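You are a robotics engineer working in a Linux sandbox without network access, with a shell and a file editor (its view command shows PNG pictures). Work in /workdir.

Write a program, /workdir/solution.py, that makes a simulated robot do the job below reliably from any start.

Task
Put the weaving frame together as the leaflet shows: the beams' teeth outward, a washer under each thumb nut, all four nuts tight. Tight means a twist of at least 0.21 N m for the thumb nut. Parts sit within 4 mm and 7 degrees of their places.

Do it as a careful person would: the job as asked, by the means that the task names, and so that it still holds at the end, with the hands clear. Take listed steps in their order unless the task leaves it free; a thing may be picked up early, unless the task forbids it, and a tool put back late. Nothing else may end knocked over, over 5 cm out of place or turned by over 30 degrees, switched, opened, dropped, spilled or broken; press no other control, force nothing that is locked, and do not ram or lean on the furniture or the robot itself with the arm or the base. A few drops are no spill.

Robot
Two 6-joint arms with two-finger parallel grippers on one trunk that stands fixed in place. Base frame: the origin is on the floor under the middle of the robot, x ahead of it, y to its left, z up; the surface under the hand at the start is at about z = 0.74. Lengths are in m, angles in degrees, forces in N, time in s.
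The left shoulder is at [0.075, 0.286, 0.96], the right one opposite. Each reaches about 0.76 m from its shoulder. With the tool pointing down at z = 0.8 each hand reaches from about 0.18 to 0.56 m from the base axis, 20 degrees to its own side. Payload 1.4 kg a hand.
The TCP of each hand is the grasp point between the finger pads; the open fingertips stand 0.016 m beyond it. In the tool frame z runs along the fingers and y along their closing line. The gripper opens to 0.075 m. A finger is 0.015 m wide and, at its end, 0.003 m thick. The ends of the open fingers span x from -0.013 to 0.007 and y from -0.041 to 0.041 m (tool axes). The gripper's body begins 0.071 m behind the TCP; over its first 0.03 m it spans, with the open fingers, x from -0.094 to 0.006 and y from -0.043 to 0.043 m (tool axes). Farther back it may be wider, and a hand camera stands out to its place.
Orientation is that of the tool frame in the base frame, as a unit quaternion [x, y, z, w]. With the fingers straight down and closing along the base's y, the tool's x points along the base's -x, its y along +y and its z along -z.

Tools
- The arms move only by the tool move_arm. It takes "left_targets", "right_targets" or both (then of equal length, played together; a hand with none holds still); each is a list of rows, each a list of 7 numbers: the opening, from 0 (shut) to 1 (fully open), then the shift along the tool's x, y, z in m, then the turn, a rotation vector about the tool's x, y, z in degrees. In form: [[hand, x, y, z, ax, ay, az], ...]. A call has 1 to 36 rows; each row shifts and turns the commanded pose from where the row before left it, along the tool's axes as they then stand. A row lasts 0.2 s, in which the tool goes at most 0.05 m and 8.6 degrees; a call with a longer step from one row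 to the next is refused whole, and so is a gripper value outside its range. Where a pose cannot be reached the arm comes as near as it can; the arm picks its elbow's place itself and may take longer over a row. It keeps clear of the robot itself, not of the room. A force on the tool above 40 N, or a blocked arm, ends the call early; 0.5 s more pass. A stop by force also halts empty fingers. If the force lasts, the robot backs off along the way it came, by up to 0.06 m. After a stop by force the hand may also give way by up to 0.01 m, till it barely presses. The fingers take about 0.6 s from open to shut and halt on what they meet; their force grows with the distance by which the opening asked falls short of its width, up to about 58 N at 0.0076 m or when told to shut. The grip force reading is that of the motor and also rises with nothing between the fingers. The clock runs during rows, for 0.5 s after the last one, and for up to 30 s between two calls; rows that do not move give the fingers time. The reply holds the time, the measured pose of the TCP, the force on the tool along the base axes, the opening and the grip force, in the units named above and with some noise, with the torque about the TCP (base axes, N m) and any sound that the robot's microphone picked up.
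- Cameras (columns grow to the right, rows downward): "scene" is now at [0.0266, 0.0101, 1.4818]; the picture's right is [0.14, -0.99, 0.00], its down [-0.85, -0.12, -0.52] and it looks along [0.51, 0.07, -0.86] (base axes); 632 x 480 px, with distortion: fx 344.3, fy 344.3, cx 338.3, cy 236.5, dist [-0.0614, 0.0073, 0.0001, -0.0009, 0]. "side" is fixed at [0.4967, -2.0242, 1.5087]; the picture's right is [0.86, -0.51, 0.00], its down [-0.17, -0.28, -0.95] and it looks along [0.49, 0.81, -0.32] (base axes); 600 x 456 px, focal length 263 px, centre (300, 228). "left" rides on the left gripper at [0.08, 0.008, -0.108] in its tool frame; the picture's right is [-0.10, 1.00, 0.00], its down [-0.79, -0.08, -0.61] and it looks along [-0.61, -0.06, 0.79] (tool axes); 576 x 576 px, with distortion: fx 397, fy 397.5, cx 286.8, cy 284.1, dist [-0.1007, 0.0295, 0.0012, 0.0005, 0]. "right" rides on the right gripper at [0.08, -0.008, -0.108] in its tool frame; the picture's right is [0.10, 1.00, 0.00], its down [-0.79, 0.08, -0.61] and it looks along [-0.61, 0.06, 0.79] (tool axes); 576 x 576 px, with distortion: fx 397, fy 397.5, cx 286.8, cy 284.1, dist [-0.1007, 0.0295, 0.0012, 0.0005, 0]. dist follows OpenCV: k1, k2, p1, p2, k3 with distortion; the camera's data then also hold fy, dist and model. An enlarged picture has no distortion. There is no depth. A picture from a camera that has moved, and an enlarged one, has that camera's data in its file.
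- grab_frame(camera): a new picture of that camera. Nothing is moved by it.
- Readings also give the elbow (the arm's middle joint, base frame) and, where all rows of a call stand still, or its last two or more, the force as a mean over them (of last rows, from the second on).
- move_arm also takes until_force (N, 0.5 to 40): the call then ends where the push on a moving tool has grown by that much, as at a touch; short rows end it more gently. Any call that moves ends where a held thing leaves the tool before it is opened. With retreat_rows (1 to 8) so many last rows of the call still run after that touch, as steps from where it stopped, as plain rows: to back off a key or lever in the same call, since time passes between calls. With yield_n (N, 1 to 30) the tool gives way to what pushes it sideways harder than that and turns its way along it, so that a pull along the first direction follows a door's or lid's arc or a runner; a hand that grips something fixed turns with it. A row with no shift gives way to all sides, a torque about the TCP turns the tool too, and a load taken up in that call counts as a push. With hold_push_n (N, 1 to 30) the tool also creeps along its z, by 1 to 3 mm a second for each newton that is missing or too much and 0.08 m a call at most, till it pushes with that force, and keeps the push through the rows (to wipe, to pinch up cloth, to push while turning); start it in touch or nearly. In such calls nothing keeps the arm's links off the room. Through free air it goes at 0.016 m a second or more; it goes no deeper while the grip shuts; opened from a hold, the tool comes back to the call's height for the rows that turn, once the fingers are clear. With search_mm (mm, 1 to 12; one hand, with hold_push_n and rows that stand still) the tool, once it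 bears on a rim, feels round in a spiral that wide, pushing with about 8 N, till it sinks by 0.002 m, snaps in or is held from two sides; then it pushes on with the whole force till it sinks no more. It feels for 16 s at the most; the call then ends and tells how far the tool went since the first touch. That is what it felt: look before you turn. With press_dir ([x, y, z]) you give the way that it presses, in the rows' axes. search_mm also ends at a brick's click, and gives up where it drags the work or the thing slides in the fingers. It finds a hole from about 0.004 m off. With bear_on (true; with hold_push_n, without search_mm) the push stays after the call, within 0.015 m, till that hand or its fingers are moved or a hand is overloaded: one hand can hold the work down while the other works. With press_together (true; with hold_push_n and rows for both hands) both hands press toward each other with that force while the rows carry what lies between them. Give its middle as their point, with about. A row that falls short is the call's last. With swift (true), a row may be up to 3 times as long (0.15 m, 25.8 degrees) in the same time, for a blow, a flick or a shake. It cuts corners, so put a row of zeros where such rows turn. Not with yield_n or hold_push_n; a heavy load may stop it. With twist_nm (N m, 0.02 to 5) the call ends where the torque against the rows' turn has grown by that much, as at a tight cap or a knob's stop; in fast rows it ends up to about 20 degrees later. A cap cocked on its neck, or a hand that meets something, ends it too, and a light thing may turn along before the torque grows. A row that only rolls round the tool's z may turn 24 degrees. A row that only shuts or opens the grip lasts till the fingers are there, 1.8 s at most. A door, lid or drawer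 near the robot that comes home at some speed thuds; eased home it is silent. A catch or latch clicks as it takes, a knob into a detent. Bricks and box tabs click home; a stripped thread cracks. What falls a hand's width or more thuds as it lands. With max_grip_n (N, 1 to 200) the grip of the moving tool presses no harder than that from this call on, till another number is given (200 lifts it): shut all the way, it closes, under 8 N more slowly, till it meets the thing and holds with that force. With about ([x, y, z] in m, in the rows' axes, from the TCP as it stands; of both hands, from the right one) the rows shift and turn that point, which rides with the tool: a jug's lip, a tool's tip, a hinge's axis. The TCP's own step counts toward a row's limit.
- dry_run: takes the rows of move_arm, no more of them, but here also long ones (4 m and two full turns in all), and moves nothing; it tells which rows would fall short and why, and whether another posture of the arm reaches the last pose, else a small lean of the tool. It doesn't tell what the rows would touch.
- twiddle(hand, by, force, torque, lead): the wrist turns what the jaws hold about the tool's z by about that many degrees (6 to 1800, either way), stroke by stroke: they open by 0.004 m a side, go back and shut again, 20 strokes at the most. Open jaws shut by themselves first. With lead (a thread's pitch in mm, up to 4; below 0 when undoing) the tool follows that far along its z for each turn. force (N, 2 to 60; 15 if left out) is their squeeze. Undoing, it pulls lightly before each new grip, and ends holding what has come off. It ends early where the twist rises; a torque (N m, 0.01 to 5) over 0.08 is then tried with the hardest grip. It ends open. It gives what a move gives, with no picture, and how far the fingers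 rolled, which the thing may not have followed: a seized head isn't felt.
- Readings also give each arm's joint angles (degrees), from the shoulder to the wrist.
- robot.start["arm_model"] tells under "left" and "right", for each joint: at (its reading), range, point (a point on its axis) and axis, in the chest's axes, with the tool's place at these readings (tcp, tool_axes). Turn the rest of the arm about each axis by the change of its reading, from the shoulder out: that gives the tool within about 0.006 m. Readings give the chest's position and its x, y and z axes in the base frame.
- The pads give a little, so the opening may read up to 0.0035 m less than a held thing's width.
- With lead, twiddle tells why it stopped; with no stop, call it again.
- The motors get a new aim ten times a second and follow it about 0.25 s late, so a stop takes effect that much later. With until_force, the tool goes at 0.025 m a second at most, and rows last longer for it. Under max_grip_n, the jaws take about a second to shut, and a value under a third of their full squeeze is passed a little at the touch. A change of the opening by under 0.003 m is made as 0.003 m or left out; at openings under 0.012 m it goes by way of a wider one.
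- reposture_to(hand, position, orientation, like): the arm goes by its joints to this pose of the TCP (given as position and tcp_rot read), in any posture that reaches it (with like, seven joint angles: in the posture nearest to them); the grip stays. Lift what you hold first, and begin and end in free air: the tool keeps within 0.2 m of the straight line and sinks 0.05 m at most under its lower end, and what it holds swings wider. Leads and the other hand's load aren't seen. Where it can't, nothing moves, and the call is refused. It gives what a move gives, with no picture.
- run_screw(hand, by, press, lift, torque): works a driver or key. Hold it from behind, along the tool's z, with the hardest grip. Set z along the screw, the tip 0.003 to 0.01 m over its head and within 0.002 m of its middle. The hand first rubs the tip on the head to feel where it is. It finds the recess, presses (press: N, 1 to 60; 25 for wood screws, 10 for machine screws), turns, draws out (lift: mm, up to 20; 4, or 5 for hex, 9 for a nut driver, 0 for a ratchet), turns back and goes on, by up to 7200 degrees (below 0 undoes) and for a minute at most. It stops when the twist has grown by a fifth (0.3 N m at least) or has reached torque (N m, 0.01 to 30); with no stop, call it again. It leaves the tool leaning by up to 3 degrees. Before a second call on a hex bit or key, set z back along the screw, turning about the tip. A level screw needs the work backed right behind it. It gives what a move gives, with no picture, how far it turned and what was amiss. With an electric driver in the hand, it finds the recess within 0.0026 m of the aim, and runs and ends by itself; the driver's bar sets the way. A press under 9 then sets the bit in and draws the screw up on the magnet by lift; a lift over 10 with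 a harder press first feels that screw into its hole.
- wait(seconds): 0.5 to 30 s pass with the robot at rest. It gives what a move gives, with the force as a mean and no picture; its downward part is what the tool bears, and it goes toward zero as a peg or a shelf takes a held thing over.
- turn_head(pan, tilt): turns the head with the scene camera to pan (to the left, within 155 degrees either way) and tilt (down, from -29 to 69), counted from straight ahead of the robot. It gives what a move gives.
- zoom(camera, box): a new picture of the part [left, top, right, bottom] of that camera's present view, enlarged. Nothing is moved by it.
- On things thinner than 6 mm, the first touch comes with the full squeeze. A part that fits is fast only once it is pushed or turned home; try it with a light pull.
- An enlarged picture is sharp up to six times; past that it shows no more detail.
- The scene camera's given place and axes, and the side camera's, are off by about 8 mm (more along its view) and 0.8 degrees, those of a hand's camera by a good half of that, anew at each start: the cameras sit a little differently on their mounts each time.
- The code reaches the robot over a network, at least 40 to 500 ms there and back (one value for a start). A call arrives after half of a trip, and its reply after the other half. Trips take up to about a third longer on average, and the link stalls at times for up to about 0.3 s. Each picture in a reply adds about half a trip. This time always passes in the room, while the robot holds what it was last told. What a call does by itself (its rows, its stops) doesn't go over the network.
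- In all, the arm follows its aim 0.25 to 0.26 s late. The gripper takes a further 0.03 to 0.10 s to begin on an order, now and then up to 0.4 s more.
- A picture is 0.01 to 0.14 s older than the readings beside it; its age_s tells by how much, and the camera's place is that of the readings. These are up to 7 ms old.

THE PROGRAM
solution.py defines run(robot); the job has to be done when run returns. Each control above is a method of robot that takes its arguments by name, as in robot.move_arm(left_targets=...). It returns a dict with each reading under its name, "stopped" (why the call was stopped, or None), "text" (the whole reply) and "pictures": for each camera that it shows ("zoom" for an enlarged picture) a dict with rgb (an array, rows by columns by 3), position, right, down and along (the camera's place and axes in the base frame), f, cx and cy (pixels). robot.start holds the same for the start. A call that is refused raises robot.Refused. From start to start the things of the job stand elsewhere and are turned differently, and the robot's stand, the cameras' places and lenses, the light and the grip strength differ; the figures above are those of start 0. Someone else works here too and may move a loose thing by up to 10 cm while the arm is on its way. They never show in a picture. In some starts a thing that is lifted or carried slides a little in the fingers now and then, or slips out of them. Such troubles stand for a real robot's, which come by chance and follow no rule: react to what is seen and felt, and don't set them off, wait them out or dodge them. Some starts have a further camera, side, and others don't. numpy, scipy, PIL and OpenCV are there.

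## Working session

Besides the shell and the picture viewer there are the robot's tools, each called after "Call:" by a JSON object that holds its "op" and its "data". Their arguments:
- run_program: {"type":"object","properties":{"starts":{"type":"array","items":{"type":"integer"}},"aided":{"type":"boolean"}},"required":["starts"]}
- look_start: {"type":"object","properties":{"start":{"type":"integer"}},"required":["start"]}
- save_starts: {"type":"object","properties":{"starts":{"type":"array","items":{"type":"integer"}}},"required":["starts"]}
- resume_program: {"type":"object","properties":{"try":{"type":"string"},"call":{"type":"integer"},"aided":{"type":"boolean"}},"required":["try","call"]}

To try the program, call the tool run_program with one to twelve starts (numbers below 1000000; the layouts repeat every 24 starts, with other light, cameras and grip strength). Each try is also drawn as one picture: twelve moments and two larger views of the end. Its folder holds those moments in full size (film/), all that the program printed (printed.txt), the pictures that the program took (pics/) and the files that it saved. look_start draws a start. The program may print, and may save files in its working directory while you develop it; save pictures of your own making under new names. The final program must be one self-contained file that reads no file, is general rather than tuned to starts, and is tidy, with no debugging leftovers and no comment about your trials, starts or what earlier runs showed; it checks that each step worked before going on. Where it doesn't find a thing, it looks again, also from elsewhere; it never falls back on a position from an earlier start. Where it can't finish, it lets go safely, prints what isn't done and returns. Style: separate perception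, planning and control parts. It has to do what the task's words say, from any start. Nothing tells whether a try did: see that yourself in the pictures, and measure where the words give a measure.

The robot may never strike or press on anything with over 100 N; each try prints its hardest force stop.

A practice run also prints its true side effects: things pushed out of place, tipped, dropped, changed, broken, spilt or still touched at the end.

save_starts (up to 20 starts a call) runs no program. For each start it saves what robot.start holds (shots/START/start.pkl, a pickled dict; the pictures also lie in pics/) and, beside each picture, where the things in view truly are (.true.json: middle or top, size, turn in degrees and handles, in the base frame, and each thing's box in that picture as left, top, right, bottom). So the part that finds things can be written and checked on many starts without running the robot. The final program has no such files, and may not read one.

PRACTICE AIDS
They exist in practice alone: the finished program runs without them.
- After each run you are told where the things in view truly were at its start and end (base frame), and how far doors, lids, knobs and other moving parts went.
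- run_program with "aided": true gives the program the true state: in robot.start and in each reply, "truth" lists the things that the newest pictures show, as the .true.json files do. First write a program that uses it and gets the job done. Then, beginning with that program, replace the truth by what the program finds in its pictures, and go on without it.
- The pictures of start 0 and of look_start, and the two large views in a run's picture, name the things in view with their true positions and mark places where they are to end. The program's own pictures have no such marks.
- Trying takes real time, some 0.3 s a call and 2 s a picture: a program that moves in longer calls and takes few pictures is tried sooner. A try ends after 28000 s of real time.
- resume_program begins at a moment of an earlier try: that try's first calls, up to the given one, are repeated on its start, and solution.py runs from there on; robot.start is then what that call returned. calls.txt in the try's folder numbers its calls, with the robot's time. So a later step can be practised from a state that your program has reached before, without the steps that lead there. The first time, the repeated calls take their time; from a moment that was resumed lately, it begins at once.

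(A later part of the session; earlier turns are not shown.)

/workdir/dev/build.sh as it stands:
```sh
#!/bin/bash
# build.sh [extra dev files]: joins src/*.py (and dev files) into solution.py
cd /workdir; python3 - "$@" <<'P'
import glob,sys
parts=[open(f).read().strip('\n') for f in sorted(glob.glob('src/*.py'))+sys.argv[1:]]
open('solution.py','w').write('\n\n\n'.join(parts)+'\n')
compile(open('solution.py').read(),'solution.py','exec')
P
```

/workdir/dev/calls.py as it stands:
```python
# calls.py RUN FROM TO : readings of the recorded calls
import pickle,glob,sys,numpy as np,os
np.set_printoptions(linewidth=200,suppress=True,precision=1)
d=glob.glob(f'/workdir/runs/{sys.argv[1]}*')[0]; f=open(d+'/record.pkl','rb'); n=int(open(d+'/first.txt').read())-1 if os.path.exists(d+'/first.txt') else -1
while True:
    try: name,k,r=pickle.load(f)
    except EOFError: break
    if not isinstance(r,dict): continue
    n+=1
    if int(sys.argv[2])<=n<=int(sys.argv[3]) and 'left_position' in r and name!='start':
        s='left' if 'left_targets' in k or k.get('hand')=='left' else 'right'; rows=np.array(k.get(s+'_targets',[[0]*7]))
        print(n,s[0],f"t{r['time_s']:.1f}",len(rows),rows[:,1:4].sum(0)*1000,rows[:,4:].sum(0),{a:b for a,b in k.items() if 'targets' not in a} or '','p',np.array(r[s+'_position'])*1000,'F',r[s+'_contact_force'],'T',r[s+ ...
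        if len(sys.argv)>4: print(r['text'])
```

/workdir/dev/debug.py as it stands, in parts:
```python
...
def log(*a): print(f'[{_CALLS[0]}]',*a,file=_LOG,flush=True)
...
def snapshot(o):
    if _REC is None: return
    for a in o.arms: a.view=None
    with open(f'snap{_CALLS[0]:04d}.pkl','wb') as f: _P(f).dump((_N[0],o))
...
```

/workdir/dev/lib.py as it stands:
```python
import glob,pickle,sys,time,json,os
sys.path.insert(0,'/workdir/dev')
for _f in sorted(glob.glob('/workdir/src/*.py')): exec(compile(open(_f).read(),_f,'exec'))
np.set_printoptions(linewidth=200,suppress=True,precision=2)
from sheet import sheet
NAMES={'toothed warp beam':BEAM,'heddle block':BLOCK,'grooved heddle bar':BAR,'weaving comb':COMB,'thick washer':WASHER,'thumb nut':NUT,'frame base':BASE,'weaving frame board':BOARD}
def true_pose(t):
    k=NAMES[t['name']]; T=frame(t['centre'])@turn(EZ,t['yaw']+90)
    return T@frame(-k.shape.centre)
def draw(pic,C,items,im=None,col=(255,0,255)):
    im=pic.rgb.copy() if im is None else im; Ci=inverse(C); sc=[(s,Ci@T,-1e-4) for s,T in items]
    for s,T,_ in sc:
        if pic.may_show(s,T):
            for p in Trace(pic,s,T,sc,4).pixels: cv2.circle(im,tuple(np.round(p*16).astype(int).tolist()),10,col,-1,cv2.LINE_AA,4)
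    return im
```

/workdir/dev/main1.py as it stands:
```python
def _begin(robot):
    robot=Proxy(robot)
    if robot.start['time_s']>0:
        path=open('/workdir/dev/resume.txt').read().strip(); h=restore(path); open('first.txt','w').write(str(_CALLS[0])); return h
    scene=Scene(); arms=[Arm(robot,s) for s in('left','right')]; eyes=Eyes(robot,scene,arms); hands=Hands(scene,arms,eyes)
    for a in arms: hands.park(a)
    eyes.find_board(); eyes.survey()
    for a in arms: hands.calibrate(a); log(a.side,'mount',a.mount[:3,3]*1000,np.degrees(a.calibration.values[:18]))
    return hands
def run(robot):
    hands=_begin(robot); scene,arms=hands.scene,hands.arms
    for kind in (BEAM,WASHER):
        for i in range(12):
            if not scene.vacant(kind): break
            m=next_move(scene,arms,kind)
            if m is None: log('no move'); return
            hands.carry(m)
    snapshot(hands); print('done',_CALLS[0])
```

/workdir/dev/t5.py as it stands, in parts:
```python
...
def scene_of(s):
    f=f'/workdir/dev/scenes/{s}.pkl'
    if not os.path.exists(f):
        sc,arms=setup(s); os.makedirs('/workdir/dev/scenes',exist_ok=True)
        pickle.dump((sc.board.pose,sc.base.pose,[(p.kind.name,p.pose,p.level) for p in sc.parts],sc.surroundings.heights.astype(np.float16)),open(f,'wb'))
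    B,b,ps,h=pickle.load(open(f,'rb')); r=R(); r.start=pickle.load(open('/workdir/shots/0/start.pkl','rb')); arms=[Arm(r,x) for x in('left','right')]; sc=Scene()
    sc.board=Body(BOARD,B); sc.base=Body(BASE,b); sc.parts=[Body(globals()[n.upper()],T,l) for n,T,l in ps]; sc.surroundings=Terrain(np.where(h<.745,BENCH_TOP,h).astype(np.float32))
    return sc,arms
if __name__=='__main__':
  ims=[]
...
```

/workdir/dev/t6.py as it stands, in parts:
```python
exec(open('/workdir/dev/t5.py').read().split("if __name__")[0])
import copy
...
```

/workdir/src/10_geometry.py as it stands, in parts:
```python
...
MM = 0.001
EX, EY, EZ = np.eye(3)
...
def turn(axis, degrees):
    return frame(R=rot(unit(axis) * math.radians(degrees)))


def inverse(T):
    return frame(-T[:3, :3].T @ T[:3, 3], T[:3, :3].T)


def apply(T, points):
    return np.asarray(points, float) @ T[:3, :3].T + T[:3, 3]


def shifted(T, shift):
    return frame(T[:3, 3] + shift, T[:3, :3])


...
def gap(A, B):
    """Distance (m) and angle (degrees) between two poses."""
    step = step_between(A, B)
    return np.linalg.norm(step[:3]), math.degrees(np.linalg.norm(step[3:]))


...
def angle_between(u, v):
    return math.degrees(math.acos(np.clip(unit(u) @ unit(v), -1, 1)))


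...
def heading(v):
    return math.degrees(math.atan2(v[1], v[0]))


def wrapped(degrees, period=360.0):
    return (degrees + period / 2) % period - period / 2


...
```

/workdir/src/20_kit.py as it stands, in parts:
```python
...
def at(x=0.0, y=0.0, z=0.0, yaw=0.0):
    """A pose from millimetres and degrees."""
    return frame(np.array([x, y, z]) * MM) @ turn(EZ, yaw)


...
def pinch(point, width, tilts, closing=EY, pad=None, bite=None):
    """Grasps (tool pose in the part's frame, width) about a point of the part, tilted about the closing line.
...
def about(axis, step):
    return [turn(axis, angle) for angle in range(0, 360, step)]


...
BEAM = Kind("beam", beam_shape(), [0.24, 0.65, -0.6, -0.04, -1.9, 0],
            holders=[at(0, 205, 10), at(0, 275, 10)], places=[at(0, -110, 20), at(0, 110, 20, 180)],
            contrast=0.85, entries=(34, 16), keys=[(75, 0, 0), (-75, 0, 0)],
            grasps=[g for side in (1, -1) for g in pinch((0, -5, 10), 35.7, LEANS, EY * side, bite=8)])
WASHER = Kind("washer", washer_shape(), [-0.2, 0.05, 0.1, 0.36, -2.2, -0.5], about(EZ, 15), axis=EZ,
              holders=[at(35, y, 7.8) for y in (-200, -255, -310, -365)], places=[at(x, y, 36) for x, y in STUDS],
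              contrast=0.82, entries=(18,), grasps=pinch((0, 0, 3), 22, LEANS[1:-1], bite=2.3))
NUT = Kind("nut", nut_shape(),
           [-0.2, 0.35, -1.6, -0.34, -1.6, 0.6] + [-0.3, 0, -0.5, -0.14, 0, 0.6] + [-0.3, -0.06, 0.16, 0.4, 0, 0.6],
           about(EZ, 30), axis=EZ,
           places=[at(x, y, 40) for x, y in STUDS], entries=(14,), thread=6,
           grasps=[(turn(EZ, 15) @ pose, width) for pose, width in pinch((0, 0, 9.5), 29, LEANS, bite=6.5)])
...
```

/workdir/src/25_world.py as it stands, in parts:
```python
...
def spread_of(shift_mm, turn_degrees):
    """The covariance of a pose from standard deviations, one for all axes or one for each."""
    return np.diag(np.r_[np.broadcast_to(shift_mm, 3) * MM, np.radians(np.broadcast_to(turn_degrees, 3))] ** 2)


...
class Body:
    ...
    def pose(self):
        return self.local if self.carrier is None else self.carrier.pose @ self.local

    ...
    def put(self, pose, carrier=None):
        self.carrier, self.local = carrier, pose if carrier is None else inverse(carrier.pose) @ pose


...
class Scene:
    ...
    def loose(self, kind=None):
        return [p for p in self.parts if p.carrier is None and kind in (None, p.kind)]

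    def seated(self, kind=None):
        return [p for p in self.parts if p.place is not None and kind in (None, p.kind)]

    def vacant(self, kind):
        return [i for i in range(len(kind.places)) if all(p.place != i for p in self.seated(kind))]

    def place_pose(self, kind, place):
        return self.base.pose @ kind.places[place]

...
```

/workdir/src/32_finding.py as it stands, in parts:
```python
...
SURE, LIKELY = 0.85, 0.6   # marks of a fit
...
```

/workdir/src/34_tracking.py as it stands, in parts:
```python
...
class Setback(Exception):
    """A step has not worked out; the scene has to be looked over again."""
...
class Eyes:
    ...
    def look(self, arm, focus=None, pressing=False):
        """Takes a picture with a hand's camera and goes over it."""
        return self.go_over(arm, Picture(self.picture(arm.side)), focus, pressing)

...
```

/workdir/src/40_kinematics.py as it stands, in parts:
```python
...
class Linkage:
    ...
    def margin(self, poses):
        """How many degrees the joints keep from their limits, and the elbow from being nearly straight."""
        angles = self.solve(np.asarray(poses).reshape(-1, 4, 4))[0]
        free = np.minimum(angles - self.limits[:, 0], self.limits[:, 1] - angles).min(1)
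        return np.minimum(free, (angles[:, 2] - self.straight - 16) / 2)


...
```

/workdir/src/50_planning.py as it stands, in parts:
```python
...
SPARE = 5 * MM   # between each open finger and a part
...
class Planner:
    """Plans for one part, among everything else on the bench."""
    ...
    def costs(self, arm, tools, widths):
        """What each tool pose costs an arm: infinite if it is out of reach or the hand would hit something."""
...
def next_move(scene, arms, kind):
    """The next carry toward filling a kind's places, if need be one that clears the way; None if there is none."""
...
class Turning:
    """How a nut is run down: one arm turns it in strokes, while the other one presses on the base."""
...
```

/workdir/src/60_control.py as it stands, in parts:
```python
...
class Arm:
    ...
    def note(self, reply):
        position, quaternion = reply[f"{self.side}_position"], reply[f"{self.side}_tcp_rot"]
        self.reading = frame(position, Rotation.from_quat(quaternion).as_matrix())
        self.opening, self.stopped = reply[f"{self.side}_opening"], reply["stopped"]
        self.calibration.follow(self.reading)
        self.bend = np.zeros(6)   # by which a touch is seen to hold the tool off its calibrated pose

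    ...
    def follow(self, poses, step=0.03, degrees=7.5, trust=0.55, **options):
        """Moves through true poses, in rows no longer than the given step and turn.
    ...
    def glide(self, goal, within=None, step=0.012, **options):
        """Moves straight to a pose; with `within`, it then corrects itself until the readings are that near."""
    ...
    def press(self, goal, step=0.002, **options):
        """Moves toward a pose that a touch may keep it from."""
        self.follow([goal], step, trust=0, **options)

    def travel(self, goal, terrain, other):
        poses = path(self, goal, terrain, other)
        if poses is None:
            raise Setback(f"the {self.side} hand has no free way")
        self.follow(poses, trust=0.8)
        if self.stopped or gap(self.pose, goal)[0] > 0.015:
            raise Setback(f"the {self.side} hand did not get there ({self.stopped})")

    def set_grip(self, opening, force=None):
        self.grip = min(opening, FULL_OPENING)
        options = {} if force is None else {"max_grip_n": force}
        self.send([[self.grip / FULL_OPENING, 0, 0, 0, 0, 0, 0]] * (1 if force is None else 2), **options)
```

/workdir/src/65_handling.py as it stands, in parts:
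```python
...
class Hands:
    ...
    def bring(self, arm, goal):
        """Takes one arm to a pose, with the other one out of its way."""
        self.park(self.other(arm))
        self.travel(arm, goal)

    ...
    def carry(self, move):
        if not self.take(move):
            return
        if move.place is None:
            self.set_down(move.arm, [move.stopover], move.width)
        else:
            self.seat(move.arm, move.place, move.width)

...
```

```bash
cd /workdir; cat > /tmp/a.py <<'P'
exec(open('/workdir/dev/t5.py').read().split("if __name__")[0])
sc,arms=scene_of(1)
for k in (BEAM,WASHER,NUT):
    for i,p in enumerate(sc.loose(k)): p.put(sc.place_pose(k,i),sc.base); p.place=i
n=[p for p in sc.seated(NUT) if p.place==1][0]; pl=Planner(sc,arms,n); H=np.array(about(EZ,15)); G=n.pose@(H@NUT.grasps[:,None])
for a in arms:
    c=pl.costs(a,G.reshape(-1,4,4),np.full(8*24,.029)).reshape(8,24); print(a.side); print(np.round(np.roll(c,8,1)[4:,:16],1)); print(np.round(np.roll(a.linkage.margin(G.reshape(-1,4,4)).reshape(8,24),8,1)[4:,:16]))
a=arms[0]; print(a.linkage.limits, a.linkage.straight, a.linkage.upper,a.linkage.fore,a.linkage.link,a.linkage.wrist*1000,a.linkage.swivel,a.linkage.offset)
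t=Turning(sc,arms,n)
P
python3 /tmp/a.py
```

```text
left
[[inf inf inf inf inf inf inf inf inf inf inf inf inf inf inf inf]
 [inf inf inf inf inf inf inf inf inf inf inf inf inf inf inf inf]
 [inf inf inf 3.  1.9 1.6 1.6 2.1 3.3 inf inf inf inf inf inf inf]
 [inf inf 3.9 2.2 2.2 2.2 2.2 2.2 2.3 inf inf inf inf inf inf inf]]
[[ -8.  -8.  -8.  -8.  -8.  -8.  -8.  -8.  -8.  -8.  -8.  -8.  -8.  -8. -14. -29.]
 [ -8.  -8.  -8.   1.   7.   9.   8.   6.  -1.  -8.  -8.  -8.  -8. -11. -18. -32.]
 [ -8.  -8.   3.  12.  16.  18.  18.  15.  10.  -1.  -8.  -8.  -8. -15. -21. -35.]
 [ -8.  -8.  11.  18.  23.  24.  24.  22.  17.   8.  -8.  -8. -10. -19. -26. -38.]]
right
[[inf inf inf inf inf inf inf inf inf inf inf inf inf inf inf inf]
 [inf inf inf inf inf inf inf inf inf inf inf inf inf inf inf inf]
 [inf inf inf inf inf inf inf inf inf inf inf inf inf inf inf inf]
 [inf inf inf inf inf inf inf inf inf 4.1 4.4 inf inf inf inf inf]]
[[-24.  -9.  -8.  -8.  -8.  -8.  -8.  -8.  -8.  -8.  -8.  -8.  -8.  -8.  -8.  -8.]
 [-27. -13.  -8.  -8.  -8.  -8.  -8.  -8.  -8.  -8.  -8.  -8.  -8.  -8.  -8.  -8.]
 [-30. -18. -11.  -8.  -8.  -8.  -8.  -8.  -8.  -8.  -8.  -8.  -8.  -8.  -8.  -8.]
 [-33. -23. -15.  -8.  -8.  -8.  -8.  -8.   6.   9.   8.   3.  -8.  -8.  -8.  -8.]]
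[[-140.  140.]
 [ -88.  118.]
 [   2.  175.]
 [ -88.   88.]
 [ -88.   88.]
 [-118.  118.]] 13.757665200414792 0.2640123671345719 0.2522478741238467 0.07394703246503426 [ -44.03    0.02 -166.28] [0.06 0.3  0.96] 0.01995294464483877
```

```bash
cd /workdir; cat > /tmp/a.py <<'P'
exec(open('/workdir/dev/t5.py').read().split("if __name__")[0])
sc,arms=scene_of(1)
for k in (BEAM,WASHER,NUT):
    for i,p in enumerate(sc.loose(k)): p.put(sc.place_pose(k,i),sc.base); p.place=i
NUT.grasps=np.array([turn(EZ, 15) @ pose for pose, width in pinch((0, 0, 9.5), 29, (35,42,47,52,56), bite=6.5)])
n=[p for p in sc.seated(NUT) if p.place==1][0]; pl=Planner(sc,arms,n); H=np.array(about(EZ,15)); G=n.pose@(H@NUT.grasps[:,None])
for a in arms:
    c=pl.costs(a,G.reshape(-1,4,4),np.full(5*24,.029)).reshape(5,24); print(a.side); print(np.round(np.roll(c,8,1)[:,:16],1)); print(np.round(np.roll(a.linkage.margin(G.reshape(-1,4,4)).reshape(5,24),8,1)[:,:16]))
t=Turning(sc,arms,n); print(t.cost,t.arm.side,t.span)
P
python3 /tmp/a.py
```

```text
left
[[inf inf inf 3.  1.9 1.6 1.6 2.1 3.3 inf inf inf inf inf inf inf]
 [inf inf 3.9 2.2 2.2 2.2 2.2 2.2 2.3 inf inf inf inf inf inf inf]
 [inf inf 3.4 2.8 2.8 2.8 inf inf inf 4.1 inf inf inf inf inf inf]
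 [inf inf 3.4 3.4 3.4 3.4 inf inf inf 3.9 inf inf inf inf inf inf]
 [inf inf 4.1 4.1 4.  4.1 inf inf inf 4.  inf inf inf inf inf inf]]
[[ -8.  -8.   3.  12.  16.  18.  18.  15.  10.  -1.  -8.  -8.  -8. -15. -21. -35.]
 [ -8.  -8.  11.  18.  23.  24.  24.  22.  17.   8.  -8.  -8. -10. -19. -26. -38.]
 [ -8.  -8.  14.  22.  26.  28.  28.  26.  21.  12.  -8.  -8. -13. -23. -30. -40.]
 [ -8.  -1.  17.  25.  29.  31.  31.  29.  24.  15.  -8.  -8. -16. -27. -34. -42.]
 [ -8.   2.  20.  27.  32.  34.  33.  31.  26.  17.  -8.  -8. -19. -31. -38. -44.]]
right
[[inf inf inf inf inf inf inf inf inf inf inf inf inf inf inf inf]
 [inf inf inf inf inf inf inf inf inf 4.1 4.4 inf inf inf inf inf]
 [inf inf inf inf inf inf inf inf inf 3.1 3.3 4.3 inf inf inf inf]
 [inf inf inf inf inf inf inf inf inf 3.4 3.4 3.6 inf inf inf inf]
 [inf inf inf inf inf inf inf inf inf 4.  4.  4.  5.2 inf inf inf]]
[[-30. -18. -11.  -8.  -8.  -8.  -8.  -8.  -8.  -8.  -8.  -8.  -8.  -8.  -8.  -8.]
 [-33. -23. -15.  -8.  -8.  -8.  -8.  -8.   6.   9.   8.   3.  -8.  -8.  -8.  -8.]
 [-36. -27. -19.  -8.  -8.  -8.  -8.   6.  13.  15.  14.  10.  -2.  -8.  -8.  -8.]
 [-38. -32. -23. -10.  -8.  -8.  -8.  12.  18.  20.  19.  15.   7.  -8.  -8.  -8.]
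 [-41. -35. -26. -12.  -8.  -8.   2.  15.  21.  23.  22.  19.  11.  -8.  -8.  -8.]]
8.99729024034544 right 30
```

```bash
cd /workdir; cat > src/67_screwing.py <<'P'
# ======================================================================================
# Control: screwing the nuts down
# ======================================================================================
class Screwing:
    """Runs one nut down its stud and tightens it, with the other hand holding the base."""
    TWIST = 0.3        # N m
    MOST_TURNS = 12
    LEANING = 8 * MM   # how far the holding hand aims below the base's top

    def __init__(self, hands, nut):
        self.hands, self.scene, self.eyes, self.nut = hands, hands.scene, hands.eyes, nut
        self.plan = Turning(self.scene, hands.arms, nut)
        if not np.isfinite(self.plan.cost):
            raise Setback("a nut cannot be reached for turning")
        self.arm, self.helper = self.plan.arm, self.plan.helper
        self.height = nut.local[2, 3] - NUT.places[nut.place][2, 3]

    def tool_at(self, angle, lift=0.0):
        """The turning hand's pose at an angle of its stroke."""
        stud = self.scene.place_pose(NUT, self.nut.place)
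        return shifted(stud @ turn(EZ, -angle) @ self.plan.grasp, EZ * (self.height + lift))

    def swing(self, start, end, lift=0.0, **options):
        count = int(abs(end - start) / 7.4) + 1
        self.arm.follow([self.tool_at(a, lift) for a in np.linspace(start, end, count + 1)[1:]], degrees=8.4, **options)

    def angle(self):
        """How far along its stroke the turning hand is."""
        return wrapped(heading(self.tool_at(self.plan.span / 2)[:3, 1]) - heading(self.arm.pose[:3, 1])) + self.plan.span / 2

    def hold_base(self):
        helper, base = self.helper, self.scene.base
        helper.grip = 0.0
        self.hands.bring(helper, shifted(base.pose @ self.plan.hold, EZ * 0.035))
        self.eyes.look(helper, base)
        helper.glide(shifted(base.pose @ self.plan.hold, EZ * 5 * MM), 1.5 * MM)
        self.eyes.look(helper, base)
        helper.press(shifted(base.pose @ self.plan.hold, -EZ * self.LEANING))

    def measure(self):
        """Looks how high the nut stands on its stud."""
        nut = self.nut
        nut.spread = spread_of((0.3, 0.3, 1), (0.5, 0.5, 6))
        if self.eyes.look(self.arm, nut) < LIKELY:
            raise Setback("the nut does not show on its stud")
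        seen = inverse(NUT.places[nut.place]) @ nut.local
        sight = apply(inverse(nut.pose), (self.arm.pose @ self.arm.mount)[:3, 3]) @ seen[:3, :3].T
        self.height = seen[2, 3] - sight[2] * (seen[:2, 3] @ sight[:2]) / (sight[:2] @ sight[:2])
        nut.local = NUT.places[nut.place] @ at(z=self.height / MM, yaw=heading(seen[:3, 0]))

    def stroke(self, start):
        """Grips the nut, turns it to the stroke's end or until it resists, and lets go; returns the angle there."""
        arm = self.arm
        arm.set_grip(0, self.hands.GRIP)
        if not -4.5 * MM < arm.opening - NUT.widths[0] < 2.5 * MM:
            raise Setback("the fingers did not close on the nut")
        self.swing(start, self.plan.span, -0.7 * MM, trust=0, twist_nm=self.TWIST)
        resisted, end = bool(arm.stopped), self.angle()
        arm.set_grip(NUT.widths[0] + 2 * SPARE)
        self.nut.local = NUT.places[self.nut.place] @ at(z=self.height / MM, yaw=heading(self.plan.grasp[:3, 1]) - 105 - end)
        return end, resisted

    def run(self):
        arm, span = self.arm, self.plan.span
        self.hold_base()
        arm.grip = NUT.widths[0] + 2 * SPARE
        self.hands.travel(arm, self.tool_at(0, 0.04))
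        self.measure()
        arm.glide(self.tool_at(0, 0.014), 2 * MM)
        self.measure()
        start, turned, unseen, firm = 0.0, 0.0, 0.0, 0
        arm.glide(self.tool_at(start), 1.2 * MM, 0.006)
        while firm < 2:
            if turned > self.MOST_TURNS * 360:
                raise Setback("the nut does not come tight")
            end, resisted = self.stroke(start)
            turned, unseen = turned + max(end - start, 15), unseen + end - start
            self.height -= (end - start) / 360 * MM
            following = end % 30 if resisted and span > 30 else 0.0
            self.swing(end, following)
            if resisted or unseen > 200:
                self.measure()
                unseen = 0.0
            firm = firm + 1 if resisted and self.height < 1.2 * MM and (firm == 0 or end - start < 30) else 0
            start = following
            if gap(arm.pose, self.tool_at(start))[0] > 1.5 * MM:
                arm.glide(self.tool_at(start), 1.5 * MM)
        self.nut.tight = True
        self.leave()

    def leave(self):
        self.arm.glide(shifted(self.arm.pose, EZ * 0.035))
        self.helper.glide(shifted(self.helper.pose, EZ * 0.04))
P
cat >> dev/debug.py <<'P'
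_stroke=Screwing.stroke
def _stroke2(self,start):
    side=self.arm.side; rob=self.arm.robot; seen=[]; note=self.arm.note
    def n2(r): seen.append(r); note(r)
    self.arm.note=n2
    try: e,res=_stroke(self,start)
    finally: del self.arm.note
    r=seen[1]; log(f"S {start:.0f}>{e:.0f}{' STOP' if res else ''} h{self.height*1000:.1f} o{r[side+'_opening']*1000:.1f} T{r[side+'_wrist_torque'][2]} F{np.array(r[side+'_contact_force'])} H{np.array(r[self.helper.side+'_contact_force'])} b{self.scene.base.pose[:2,3]*1000}{heading(self.scene.base.pose[:3,0]):.1f} t{r['time_s']:.0f}/{_time.time()-_T0:.0f}")
    return e,res
Screwing.stroke=_stroke2
_srun=Screwing.run
def _srun2(self):
    snapshot(self.hands); p=self.plan; log('SCREW',self.nut.place,p.arm.side,p.span,'lean %.0f'%angle_between(p.grasp[:3,2],-EZ),'hold',p.hold[:3,3]*1000,'cost %.1f'%p.cost); return _srun(self)
Screwing.run=_srun2
P
cat > dev/x5.py <<'P'
def run(robot):
    hands=_begin(robot); scene,arms,eyes=hands.scene,hands.arms,hands.eyes; robot=eyes.robot
    for p in scene.parts: p.tight=False
    for p in scene.seated(): p.local=at(*p.local[:2,3]/MM,p.kind.places[p.place][2,3]/MM,heading(p.local[:3,0]))
    for i in range(12):
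        if not scene.vacant(NUT): break
        m=next_move(scene,arms,NUT)
        if m is None: log('no move'); return
        hands.carry(m)
    snapshot(hands)
    Screwing(hands,[n for n in scene.seated(NUT) if n.place==1][0]).run()
    snapshot(hands)
P
sed -i 's/^def run(robot):/def _run_old(robot):/' dev/main1.py
echo /workdir/runs/018_start0/snap0286.pkl > dev/resume.txt; dev/build.sh dev/debug.py dev/main1.py dev/x5.py
```

```text
(no output)
```

Call:
{"op": "resume_program", "data": {"try": "runs/018_start0", "call": 286}}

```text
start 0: the program ran to its end; ended at 837 s after 244 calls; force stops 0; side effects: none; picture: runs/024_start0/film.png
truly, at the start (base frame, m): toothed warp beam middle [0.51, 0.27, 0.767], turned -90.0 degrees; heddle block middle [0.571, -0.125, 0.768], turned 12.0 degrees; toothed warp beam middle [0.51, 0.34, 0.767], turned -90.0 degrees; heddle block middle [0.408, -0.283, 0.772], turned -116.0 degrees; grooved heddle bar middle [0.574, 0.486, 0.76], turned 134.0 degrees; weaving comb middle [0.62, -0.29, 0.789], turned -90.0 degrees; thick washer middle [0.544, -0.13, 0.759], turned -89.0 degrees; thick washer middle [0.545, -0.185, 0.759], turned -90.0 degrees; thick washer middle [0.545, -0.24, 0.759], turned -90.0 degrees; thick washer middle [0.545, -0.295, 0.759], turned -90.0 degrees; thumb nut middle [0.382, -0.163, 0.756], turned -147.0 degrees; thumb nut middle [0.368, -0.107, 0.756], turned -162.0 degrees; thumb nut middle [0.495, -0.203, 0.756], turned -163.0 degrees; thumb nut middle [0.38, -0.226, 0.756], turned -12.0 degrees; frame base middle [0.52, 0.07, 0.776], turned -90.0 degrees; weaving frame board middle [0.51, 0.07, 0.754], turned -90.0 degrees
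truly, at the end (base frame, m): toothed warp beam middle [0.517, -0.047, 0.777], turned -91.0 degrees; heddle block middle [0.468, -0.123, 0.772], turned -90.0 degrees; toothed warp beam middle [0.519, 0.183, 0.777], turned 90.0 degrees; heddle block middle [0.408, -0.283, 0.772], turned -116.0 degrees; grooved heddle bar middle [0.573, 0.486, 0.76], turned 134.0 degrees; weaving comb middle [0.62, -0.29, 0.789], turned -90.0 degrees; thick washer middle [0.594, 0.176, 0.787], turned -132.0 degrees; thick washer middle [0.591, -0.043, 0.787], turned -25.0 degrees; thick washer middle [0.444, 0.18, 0.787], turned 19.0 degrees; thumb nut middle [0.594, 0.177, 0.802], turned -125.0 degrees; thumb nut middle [0.444, 0.179, 0.802], turned -88.0 degrees; thumb nut middle [0.592, -0.043, 0.796], turned 172.0 degrees; thumb nut middle [0.442, -0.041, 0.802], turned -61.0 degrees; frame base middle [0.518, 0.068, 0.776], turned -91.0 degrees; weaving frame board middle [0.51, 0.07, 0.754], turned -90.0 degrees; leaflet middle [0.76, 0.043, 0.888], turned -87.0 degrees
```

```bash
cd /workdir; dev/L +1
```

```text
[286] MOVE right nut from [363.7 -232.3 756.] cost 0.0 lean 0 w 0.029 to 3 t=1
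[290] r112 0.55/579 t 1.4/0.2 m 1.1 d 0.1/0.3
[292] r113 0.54/402 t 0.6/0.1 m 1.03 d 0.2/0.1
[295] r114 0.61/341 t 0.8/0.1 m 1.07 d 0.1/0.2
[298] r115 0.56/373 t 0.6/0.0 m 1.05 d 1.0/0.5
[300] r116 0.59/808 t 0.5/0.2 m 1.08 d 0.1/0.3 P [-0.2 -0.3 34.8] 0.1
[302] r117 0.60/733 t 0.4/0.1 m 0.96 d 0.1/0.2 P [-1.3 -0.8 18.] 0.2
[304] r118 0.59/725 t 0.3/0.1 m 0.94 d 0.0/0.1 P [-0.6 -0.9 14.6] 0.1
[306] r119 0.59/737 t 0.6/0.1 m 0.96 d 0.0/0.0 P [1.3 0.3 17.5] 0.4
[308] r120 0.59/738 t 0.4/0.1 m 0.95 d 0.0/0.0 P [0.7 -0.3 17.5] 0.2
[310] r121 0.61/678 t 0.7/0.1 m 0.93 d 0.0/0.1 P [-0.3 -0.3 8.6] 0.0
[312] r122 0.60/664 t 0.3/0.2 m 0.92 d 0.0/0.1 P [0. 0.1 6.2] 0.3
[315] r123 0.62/810 t 0.5/0.1 m 0.89 d 0.1/0.1 P [0.1 -0.1 6.] 0.1
[315] MOVE left nut from [354. -112.8 756.2] cost 1.0 lean 20 w 0.029 to 2 t=58
[319] l124 0.59/727 t 0.3/0.2 m 1.07 d 0.2/0.2
[321] l125 0.57/525 t 0.7/0.1 m 0.96 d 0.0/0.5
[329] l126 0.59/419 t 0.9/0.1 m 1.13 d 0.1/0.0
[332] l127 0.59/469 t 0.2/0.0 m 1.2 d 1.3/0.3
[334] l128 0.63/779 t 1.4/0.3 m 1.12 d 0.1/0.2 P [-1.5 1.7 34.2] 0.2
[336] l129 0.61/765 t 0.5/0.1 m 1.01 d 0.0/0.1 P [-0.5 -0.5 17.9] 0.2
[338] l130 0.60/741 t 0.6/0.1 m 1.05 d 0.0/0.1 P [-0. -0.7 9.3] 0.3
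[340] l131 0.57/728 t 0.7/0.2 m 1.02 d 0.0/0.1 P [-0.2 -0.3 6.2] 0.1
[343] l132 0.59/873 t 0.2/0.1 m 1.03 d 0.2/0.8 P [-0.1 -0.1 6.1] 0.1
[343] MOVE left nut from [367.1 -169.2 756.2] cost 2.0 lean 28 w 0.029 to 0 t=103
[345] l133 0.60/583 t 0.6/0.1 m 0.89 d 0.2/0.2
[347] l134 0.59/526 t 0.4/0.2 m 1.14 d 0.1/0.1
[349] l135 0.57/501 t 0.7/0.0 m 1.14 d 0.3/0.1
[352] l136 0.58/484 t 1.2/0.2 m 1.12 d 0.4/0.4
[354] l137 0.58/891 t 1.7/0.1 m 0.81 d 0.0/0.1 P [-0.7 0.8 32.] 0.5
[356] l138 0.53/918 t 0.5/0.0 m 0.86 d 0.0/0.2 P [0.1 0.2 19.7] 0.1
[358] l139 0.57/908 t 0.4/0.2 m 0.74 d 0.0/0.1 P [1.1 -0.9 9.6] 0.3
[360] l140 0.52/901 t 0.5/0.2 m 0.8 d 0.0/0.1 P [1.1 -0.7 6.6] 0.3
[363] l141 0.50/949 t 0.4/0.1 m 0.8 d 0.3/1.2 P [0.2 -0.3 6.2] 0.4
[363] MOVE right nut from [478.7 -211.6 756.2] cost 3.1 lean 35 w 0.029 to 1 t=141
[367] r142 0.57/1089 t 0.5/0.2 m 1.04 d 0.1/0.3
[370] r143 0.56/905 t 0.5/0.1 m 1.01 d 0.4/0.3
[374] r144 0.59/788 t 0.4/0.0 m 1.01 d 0.3/0.5
[377] r145 0.55/863 t 0.6/0.1 m 0.94 d 0.7/0.5
[379] r146 0.50/1180 t 0.9/0.1 m 0.85 d 0.0/0.1 P [2.1 -0.5 35.] 0.2
[381] r147 0.45/1195 t 0.6/0.1 m 0.85 d 0.0/0.1 P [-0.2 -1.2 16.8] 0.4
[383] r148 0.50/1213 t 1.0/0.1 m 0.86 d 0.0/0.1 P [-0.2 -0.8 14.2] 0.3
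[385] r149 0.49/1218 t 0.7/0.1 m 0.86 d 0.0/0.1 P [0. -0.6 16.6] 0.2
[387] r150 0.53/1192 t 1.5/0.0 m 0.93 d 0.0/0.1 P [-0.4 -0.4 9.8] 0.3
[389] r151 0.48/1162 t 0.7/0.1 m 0.84 d 0.0/0.1 P [-0.9 -0.9 6.4] 0.2
[392] r152 0.50/1235 t 0.8/0.1 m 0.95 d 0.5/0.4 P [0.4 0.2 5.7] 0.3
[392] SCREW 1 right 90 lean 42 hold [-44. 110. 51.9] cost 3.5
[396] l153 0.53/788 t 0.9/0.1 m 0.69 d 0.2/0.0
[399] l154 0.49/652 t 0.2/0.1 m 0.65 d 0.4/0.0
[403] r155 0.55/1116 t 1.7/0.2 m 0.98 d 0.2/0.4 P [0.3 0.2 5.8] 0.1
[407] r156 0.52/1094 t 1.5/0.1 m 1.01 d 0.2/0.3 P [0. -0.2 6.1] 0.2
[412] S 0>90 h6.0 o27.1 T0.06 F[-5.7 -4. 0.4] H[1. -0.5 10.1] b[508.6 59.1]-2.0 t601/267
[416] S 0>89 h5.7 o27.0 T0.04 F[1.9 0.4 0.9] H[0.6 -1.1 10.3] b[508.6 59.1]-2.0 t610/293
[420] S 0>89 h5.5 o26.8 T0.08 F[-4.5 -2.5 -0.1] H[0. -0.9 10.4] b[508.6 59.1]-2.0 t619/320
[422] r157 0.49/1055 t 0.6/0.1 m 0.83 d 0.4/2.4 P [0.3 -0.1 5.2] 0.0
[425] S 0>89 h5.2 o26.8 T0.02 F[-2. -1.2 3.3] H[1.5 0.1 10.] b[508.4 59.1]-2.0 t628/350
[430] S 0>89 h5.0 o26.8 T0.05 F[-4.9 -3.5 1.4] H[-0.3 0. 10.5] b[508.4 59.1]-2.0 t639/378
[434] S 0>89 h4.7 o27.0 T0.04 F[-3.4 -3. -1.3] H[-0.1 0.3 10.4] b[508.4 59.1]-2.0 t648/403
[436] r158 0.49/1063 t 0.9/0.1 m 0.9 d 0.3/3.4 P [0.2 -0.1 4.5] 0.2
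[440] S 0>90 h4.5 o27.0 T0.02 F[-4.2 -2.6 2.6] H[0.5 0.3 10.3] b[508.3 59.1]-2.0 t658/432
[444] S 0>89 h4.2 o27.0 T0.08 F[-3.7 -2.8 0.1] H[0.4 -0.5 11.2] b[508.3 59.1]-2.0 t668/458
[448] S 0>89 h4.0 o27.1 T0.08 F[-2.5 -3.1 0.3] H[0.3 -0.1 10.7] b[508.3 59.1]-2.0 t677/481
[450] r159 0.49/1039 t 0.8/0.1 m 0.84 d 0.4/2.9 P [0.3 -0. 3.7] 0.1
[453] S 0>89 h3.7 o27.1 T0.06 F[-5.6 -4.1 2.1] H[0.6 0.4 9.] b[508.1 59.1]-2.0 t686/511
[457] S 0>89 h3.5 o27.1 T0.05 F[-2.5 -2.6 0.6] H[0.4 -0.9 10.7] b[508.1 59.1]-2.0 t695/541
[461] S 0>89 h3.2 o27.1 T0.06 F[-4.4 -3.4 0.1] H[-0.3 0. 11.] b[508.1 59.1]-2.0 t705/571
[463] r160 0.47/1038 t 0.6/0.1 m 0.87 d 0.6/3.5 P [-0.2 -0.1 2.7] 0.2
[466] S 0>90 h2.7 o27.1 T0.08 F[-4.1 -3.5 0.] H[2.3 -0.1 10.7] b[508.1 59.1]-2.0 t715/598
[470] S 0>90 h2.4 o27.1 T0.06 F[-4.2 -2.8 1.] H[1.3 0.1 9.8] b[508.1 59.1]-2.0 t724/626
[474] S 0>89 h2.2 o27.1 T0.07 F[-4.1 -3.9 1.1] H[0.1 -1.1 10.2] b[508.1 59.1]-2.0 t733/652
[476] r161 0.46/1043 t 0.6/0.1 m 0.87 d 0.3/3.7 P [-0.3 0. 2.1] 0.1
[479] S 0>89 h2.1 o27.1 T0.03 F[-5.4 -3.9 -0.1] H[0. -0.3 10.1] b[508.1 59.1]-2.0 t742/686
[483] S 0>90 h1.8 o26.8 T0.07 F[3.4 3.2 3.9] H[0.4 1. 9.8] b[508.1 59.1]-2.0 t752/718
[487] S 0>90 h1.6 o27.1 T0.06 F[-5.9 -4.3 0.] H[-0.1 -0.5 9.8] b[508.1 59.1]-2.0 t761/748
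[489] r162 0.46/1042 t 0.6/0.1 m 0.96 d 0.4/3.0 P [-0.2 -0.1 1.2] 0.2
[492] S 0>90 h1.2 o26.8 T0.07 F[-3.4 -2.4 1.4] H[0.6 -0.2 10.8] b[508.1 59.1]-2.0 t771/776
[496] S 0>90 h0.9 o26.8 T0.11 F[-0.1 -0.6 -1.4] H[0.7 -0.5 10.4] b[508.1 59.1]-2.0 t780/804
[500] S 0>89 h0.7 o26.8 T0.08 F[0.5 -0.8 3.1] H[0.6 0. 10.9] b[508.1 59.1]-2.0 t789/835
[502] r163 0.45/1029 t 0.8/0.1 m 0.85 d 0.6/2.3 P [-0.6 -0. 0.5] 0.2
[505] S 0>90 h0.5 o26.8 T0.03 F[-5.9 -4.1 1.2] H[0.6 0.4 9.3] b[508.1 59.1]-2.0 t798/872
[509] S 0>90 h0.3 o26.8 T0.08 F[-4. -3.9 0.5] H[0.8 0.1 9.7] b[508.1 59.1]-2.0 t808/902
[513] S 0>89 h0.0 o26.8 T0.21 F[-5.3 -4.5 1.2] H[0.8 0. 9.4] b[508.1 59.1]-2.0 t817/933
[515] r164 0.47/1033 t 0.7/0.1 m 0.86 d 0.3/2.6 P [-0.3 0. -0.1] 0.2
[517] STOP move_arm stopped in row 3 (right hand): the torque grew by the amount asked; the commanded pose is now the measured one
[518] S 0>13 STOP h-0.1 o26.8 T-0.08 F[-2.4 -1.6 -2.5] H[1.1 0.6 1.7] b[508.1 59.1]-2.0 t825/961
[520] r165 0.46/888 t 1.8/0.2 m 0.77 d 0.3/2.6 P [-0.3 0.1 -0.2] 0.1
[523] STOP move_arm stopped in row 2 (right hand): the torque grew by the amount asked; the commanded pose is now the measured one
[524] S 13>15 STOP h-0.3 o26.8 T-0.3 F[-2.7 -0.6 0.8] H[-0.9 0.5 0.8] b[508.1 59.1]-2.0 t831/982
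[526] r166 0.47/901 t 1.4/0.1 m 0.84 d 0.4/2.8 P [0.3 -0.1 -0.] 0.2
```

```bash
cd /workdir; for d in runs/009_* runs/006_*; do echo $d $(stat -c '%y' $d/log.pkl 2>/dev/null | cut -c12-19) $(stat -c '%w' $d | cut -c12-19) $(stat -c '%y' $d/film.png | cut -c12-19); done; ls runs/024_start0 | grep -v look | head -30; head -5 runs/024_start0/calls.txt; tail -3 runs/024_start0/calls.txt | cut -c1-250; nproc; ps aux --sort=-%cpu | head -5 | cut -c1-200; python3 dev/calls.py 024 505 524
```

```text
runs/009_start0 02:33:13 02:32:52 00:00:00
runs/009_start1 02:32:55 02:32:26 00:00:00
runs/009_start10 02:32:39 02:32:26 00:00:00
runs/009_start26 02:32:39 02:32:25 00:00:00
runs/009_start29 02:32:19 02:32:00 00:00:00
runs/009_start3 02:33:05 02:32:51 00:00:00
runs/009_start33 02:32:18 02:32:00 00:00:00
runs/009_start35 02:33:13 02:32:51 00:00:00
runs/009_start4 02:33:12 02:32:50 00:00:00
runs/009_start6 02:32:37 02:32:25 00:00:00
runs/009_start7 02:32:16 02:31:59 00:00:00
runs/009_start8 02:32:22 02:32:00 00:00:00
runs/006_start11 02:10:55 02:07:19 00:00:00
runs/006_start2 02:10:43 02:07:17 00:00:00
runs/006_start5 02:10:54 02:07:19 00:00:00
runs/006_start9 02:10:50 02:07:19 00:00:00
calls.txt
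film
film.png
first.txt
log.txt
pics
printed.txt
record.pkl
snap0286.pkl
snap0315.pkl
snap0343.pkl
snap0363.pkl
snap0392.pkl
snap0530.pkl
solution.py
1 8.0 s move_arm
2 8.8 s move_arm
3 15.5 s move_arm
4 16.6 s turn_head
5 16.7 s grab_frame
528 834.5 s move_arm
529 835.7 s move_arm
530 837.0 s move_arm
2
USER       PID %CPU %MEM    VSZ   RSS TTY      STAT START   TIME COMMAND
agent     4972  3.1  0.0   6420  3496 ?        S    07:28   0:00 bash /dev/fd/3
root      4835  0.2  0.0      0     0 ?        I    07:27   0:00 [kworker/1:1-events]
root         1  0.2  0.3  65392 13424 ?        S<Ll  2026   1:14 /process_api --firecracker-init --addr 0.0.0.0:2024 --max-ws-buffer-size 32768 --block-local-connections --log-vsock-port 5002 --contro
505 r t800.0 1 [0. 0. 0.] [0. 0. 0.]  p [583.1 -35.2 812.9] F [0.0, 0.7, 0.2] T [0.0, 0.03, -0.04] o 0.0389 0.1 
506 r t803.2 13 [ -2.2 -14.4   2.1] [-59.9  -1.7 -67.3]  p [592.  -47.2 813.1] F [-5.6, -1.7, 1.7] T [0.0, -0.02, -0.04] o 0.0389 0.1 
507 r t804.6 2 [0. 0. 0.] [0. 0. 0.] {'max_grip_n': 45} p [591.3 -47.  813.6] F [1.5, 2.3, 2.8] T [-0.21, 0.08, 0.02] o 0.0268 39.3 
508 r t807.9 13 [-1.6 14.8  0.6] [59.9  1.7 67.3] {'twist_nm': 0.3} p [582.7 -34.8 813.5] F [-4.0, -3.9, 0.5] T [0.03, -0.01, 0.08] o 0.0268 39.6 
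509 r t809.1 1 [0. 0. 0.] [0. 0. 0.]  p [583.  -35.  813.9] F [-0.4, 0.3, 0.5] T [0.0, -0.01, 0.01] o 0.0389 0.0 
510 r t812.4 13 [ -1.8 -14.4   2.4] [-59.9  -1.8 -67.3]  p [591.4 -47.  812.8] F [-6.0, -1.2, 0.4] T [-0.03, -0.05, -0.03] o 0.0389 0.1 
511 r t813.9 2 [0. 0. 0.] [0. 0. 0.] {'max_grip_n': 45} p [591.2 -47.2 813.7] F [-4.2, -0.1, 1.1] T [-0.04, -0.26, -0.04] o 0.027 39.6 
512 r t817.1 13 [-1.5 14.5  0.6] [59.7  1.7 67.4] {'twist_nm': 0.3} p [582.1 -34.  813.9] F [-5.3, -4.5, 1.2] T [0.12, -0.29, 0.21] o 0.0268 39.3 
513 r t818.5 1 [0. 0. 0.] [0. 0. 0.]  p [582.6 -34.5 814.4] F [0.2, 0.1, 0.4] T [-0.01, -0.01, 0.01] o 0.0389 0.0 
514 r t821.8 13 [ -1.8 -14.4   2.5] [-59.9  -1.8 -67.3]  p [591.2 -47.2 812.4] F [-4.8, -1.1, 0.3] T [0.0, -0.02, -0.01] o 0.0389 0.0 
516 r t823.6 2 [0. 0. 0.] [0. 0. 0.] {'max_grip_n': 45} p [591.3 -47.4 812.9] F [0.5, 0.7, 1.7] T [-0.09, -0.07, -0.02] o 0.0268 40.1 
517 r t825.0 13 [-1.4 14.1  1. ] [59.8  1.8 67.3] {'twist_nm': 0.3} p [588.6 -45.1 813.6] F [-2.4, -1.6, -2.5] T [0.04, -0.06, -0.08] o 0.0268 39.4 stopped in row 3 (right hand): the torque grew by the amount asked; the commanded pose is now the measured one
518 r t826.2 1 [0. 0. 0.] [0. 0. 0.]  p [588.9 -45.1 813.7] F [-1.1, -0.8, 0.2] T [-0.01, 0.01, -0.04] o 0.0389 0.0 
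519 r t827.0 1 [-1.5 -0.3  0.4] [ 0.2 -0.3 -0.2]  p [589.  -43.4 814.6] F [-5.1, -2.6, 0.4] T [0.02, -0.05, -0.02] o 0.0389 0.1 
521 r t828.2 1 [1.3 0.6 1. ] [-0.  -0.   0.2]  p [589.1 -43.2 813.1] F [-1.0, -0.3, 0.7] T [-0.04, 0.02, -0.01] o 0.0389 0.0 
522 r t829.6 2 [0. 0. 0.] [0. 0. 0.] {'max_grip_n': 45} p [589.  -42.4 813.4] F [0.5, -0.2, 0.5] T [0.04, -0.06, 0.01] o 0.0268 39.1 
523 r t830.6 11 [ 1.1 12.4  0.6] [51.3  1.7 58. ] {'twist_nm': 0.3} p [589.3 -43.2 813.4] F [-2.7, -0.6, 0.8] T [0.01, -0.15, -0.3] o 0.0268 39.4 stopped in row 2 (right hand): the torque grew by the amount asked; the commanded pose is now the measured one
524 r t831.6 1 [0. 0. 0.] [0. 0. 0.]  p [589.6 -42.5 814.7] F [-1.8, -0.4, -0.4] T [0.01, 0.0, -0.06] o 0.0389 0.0 
```

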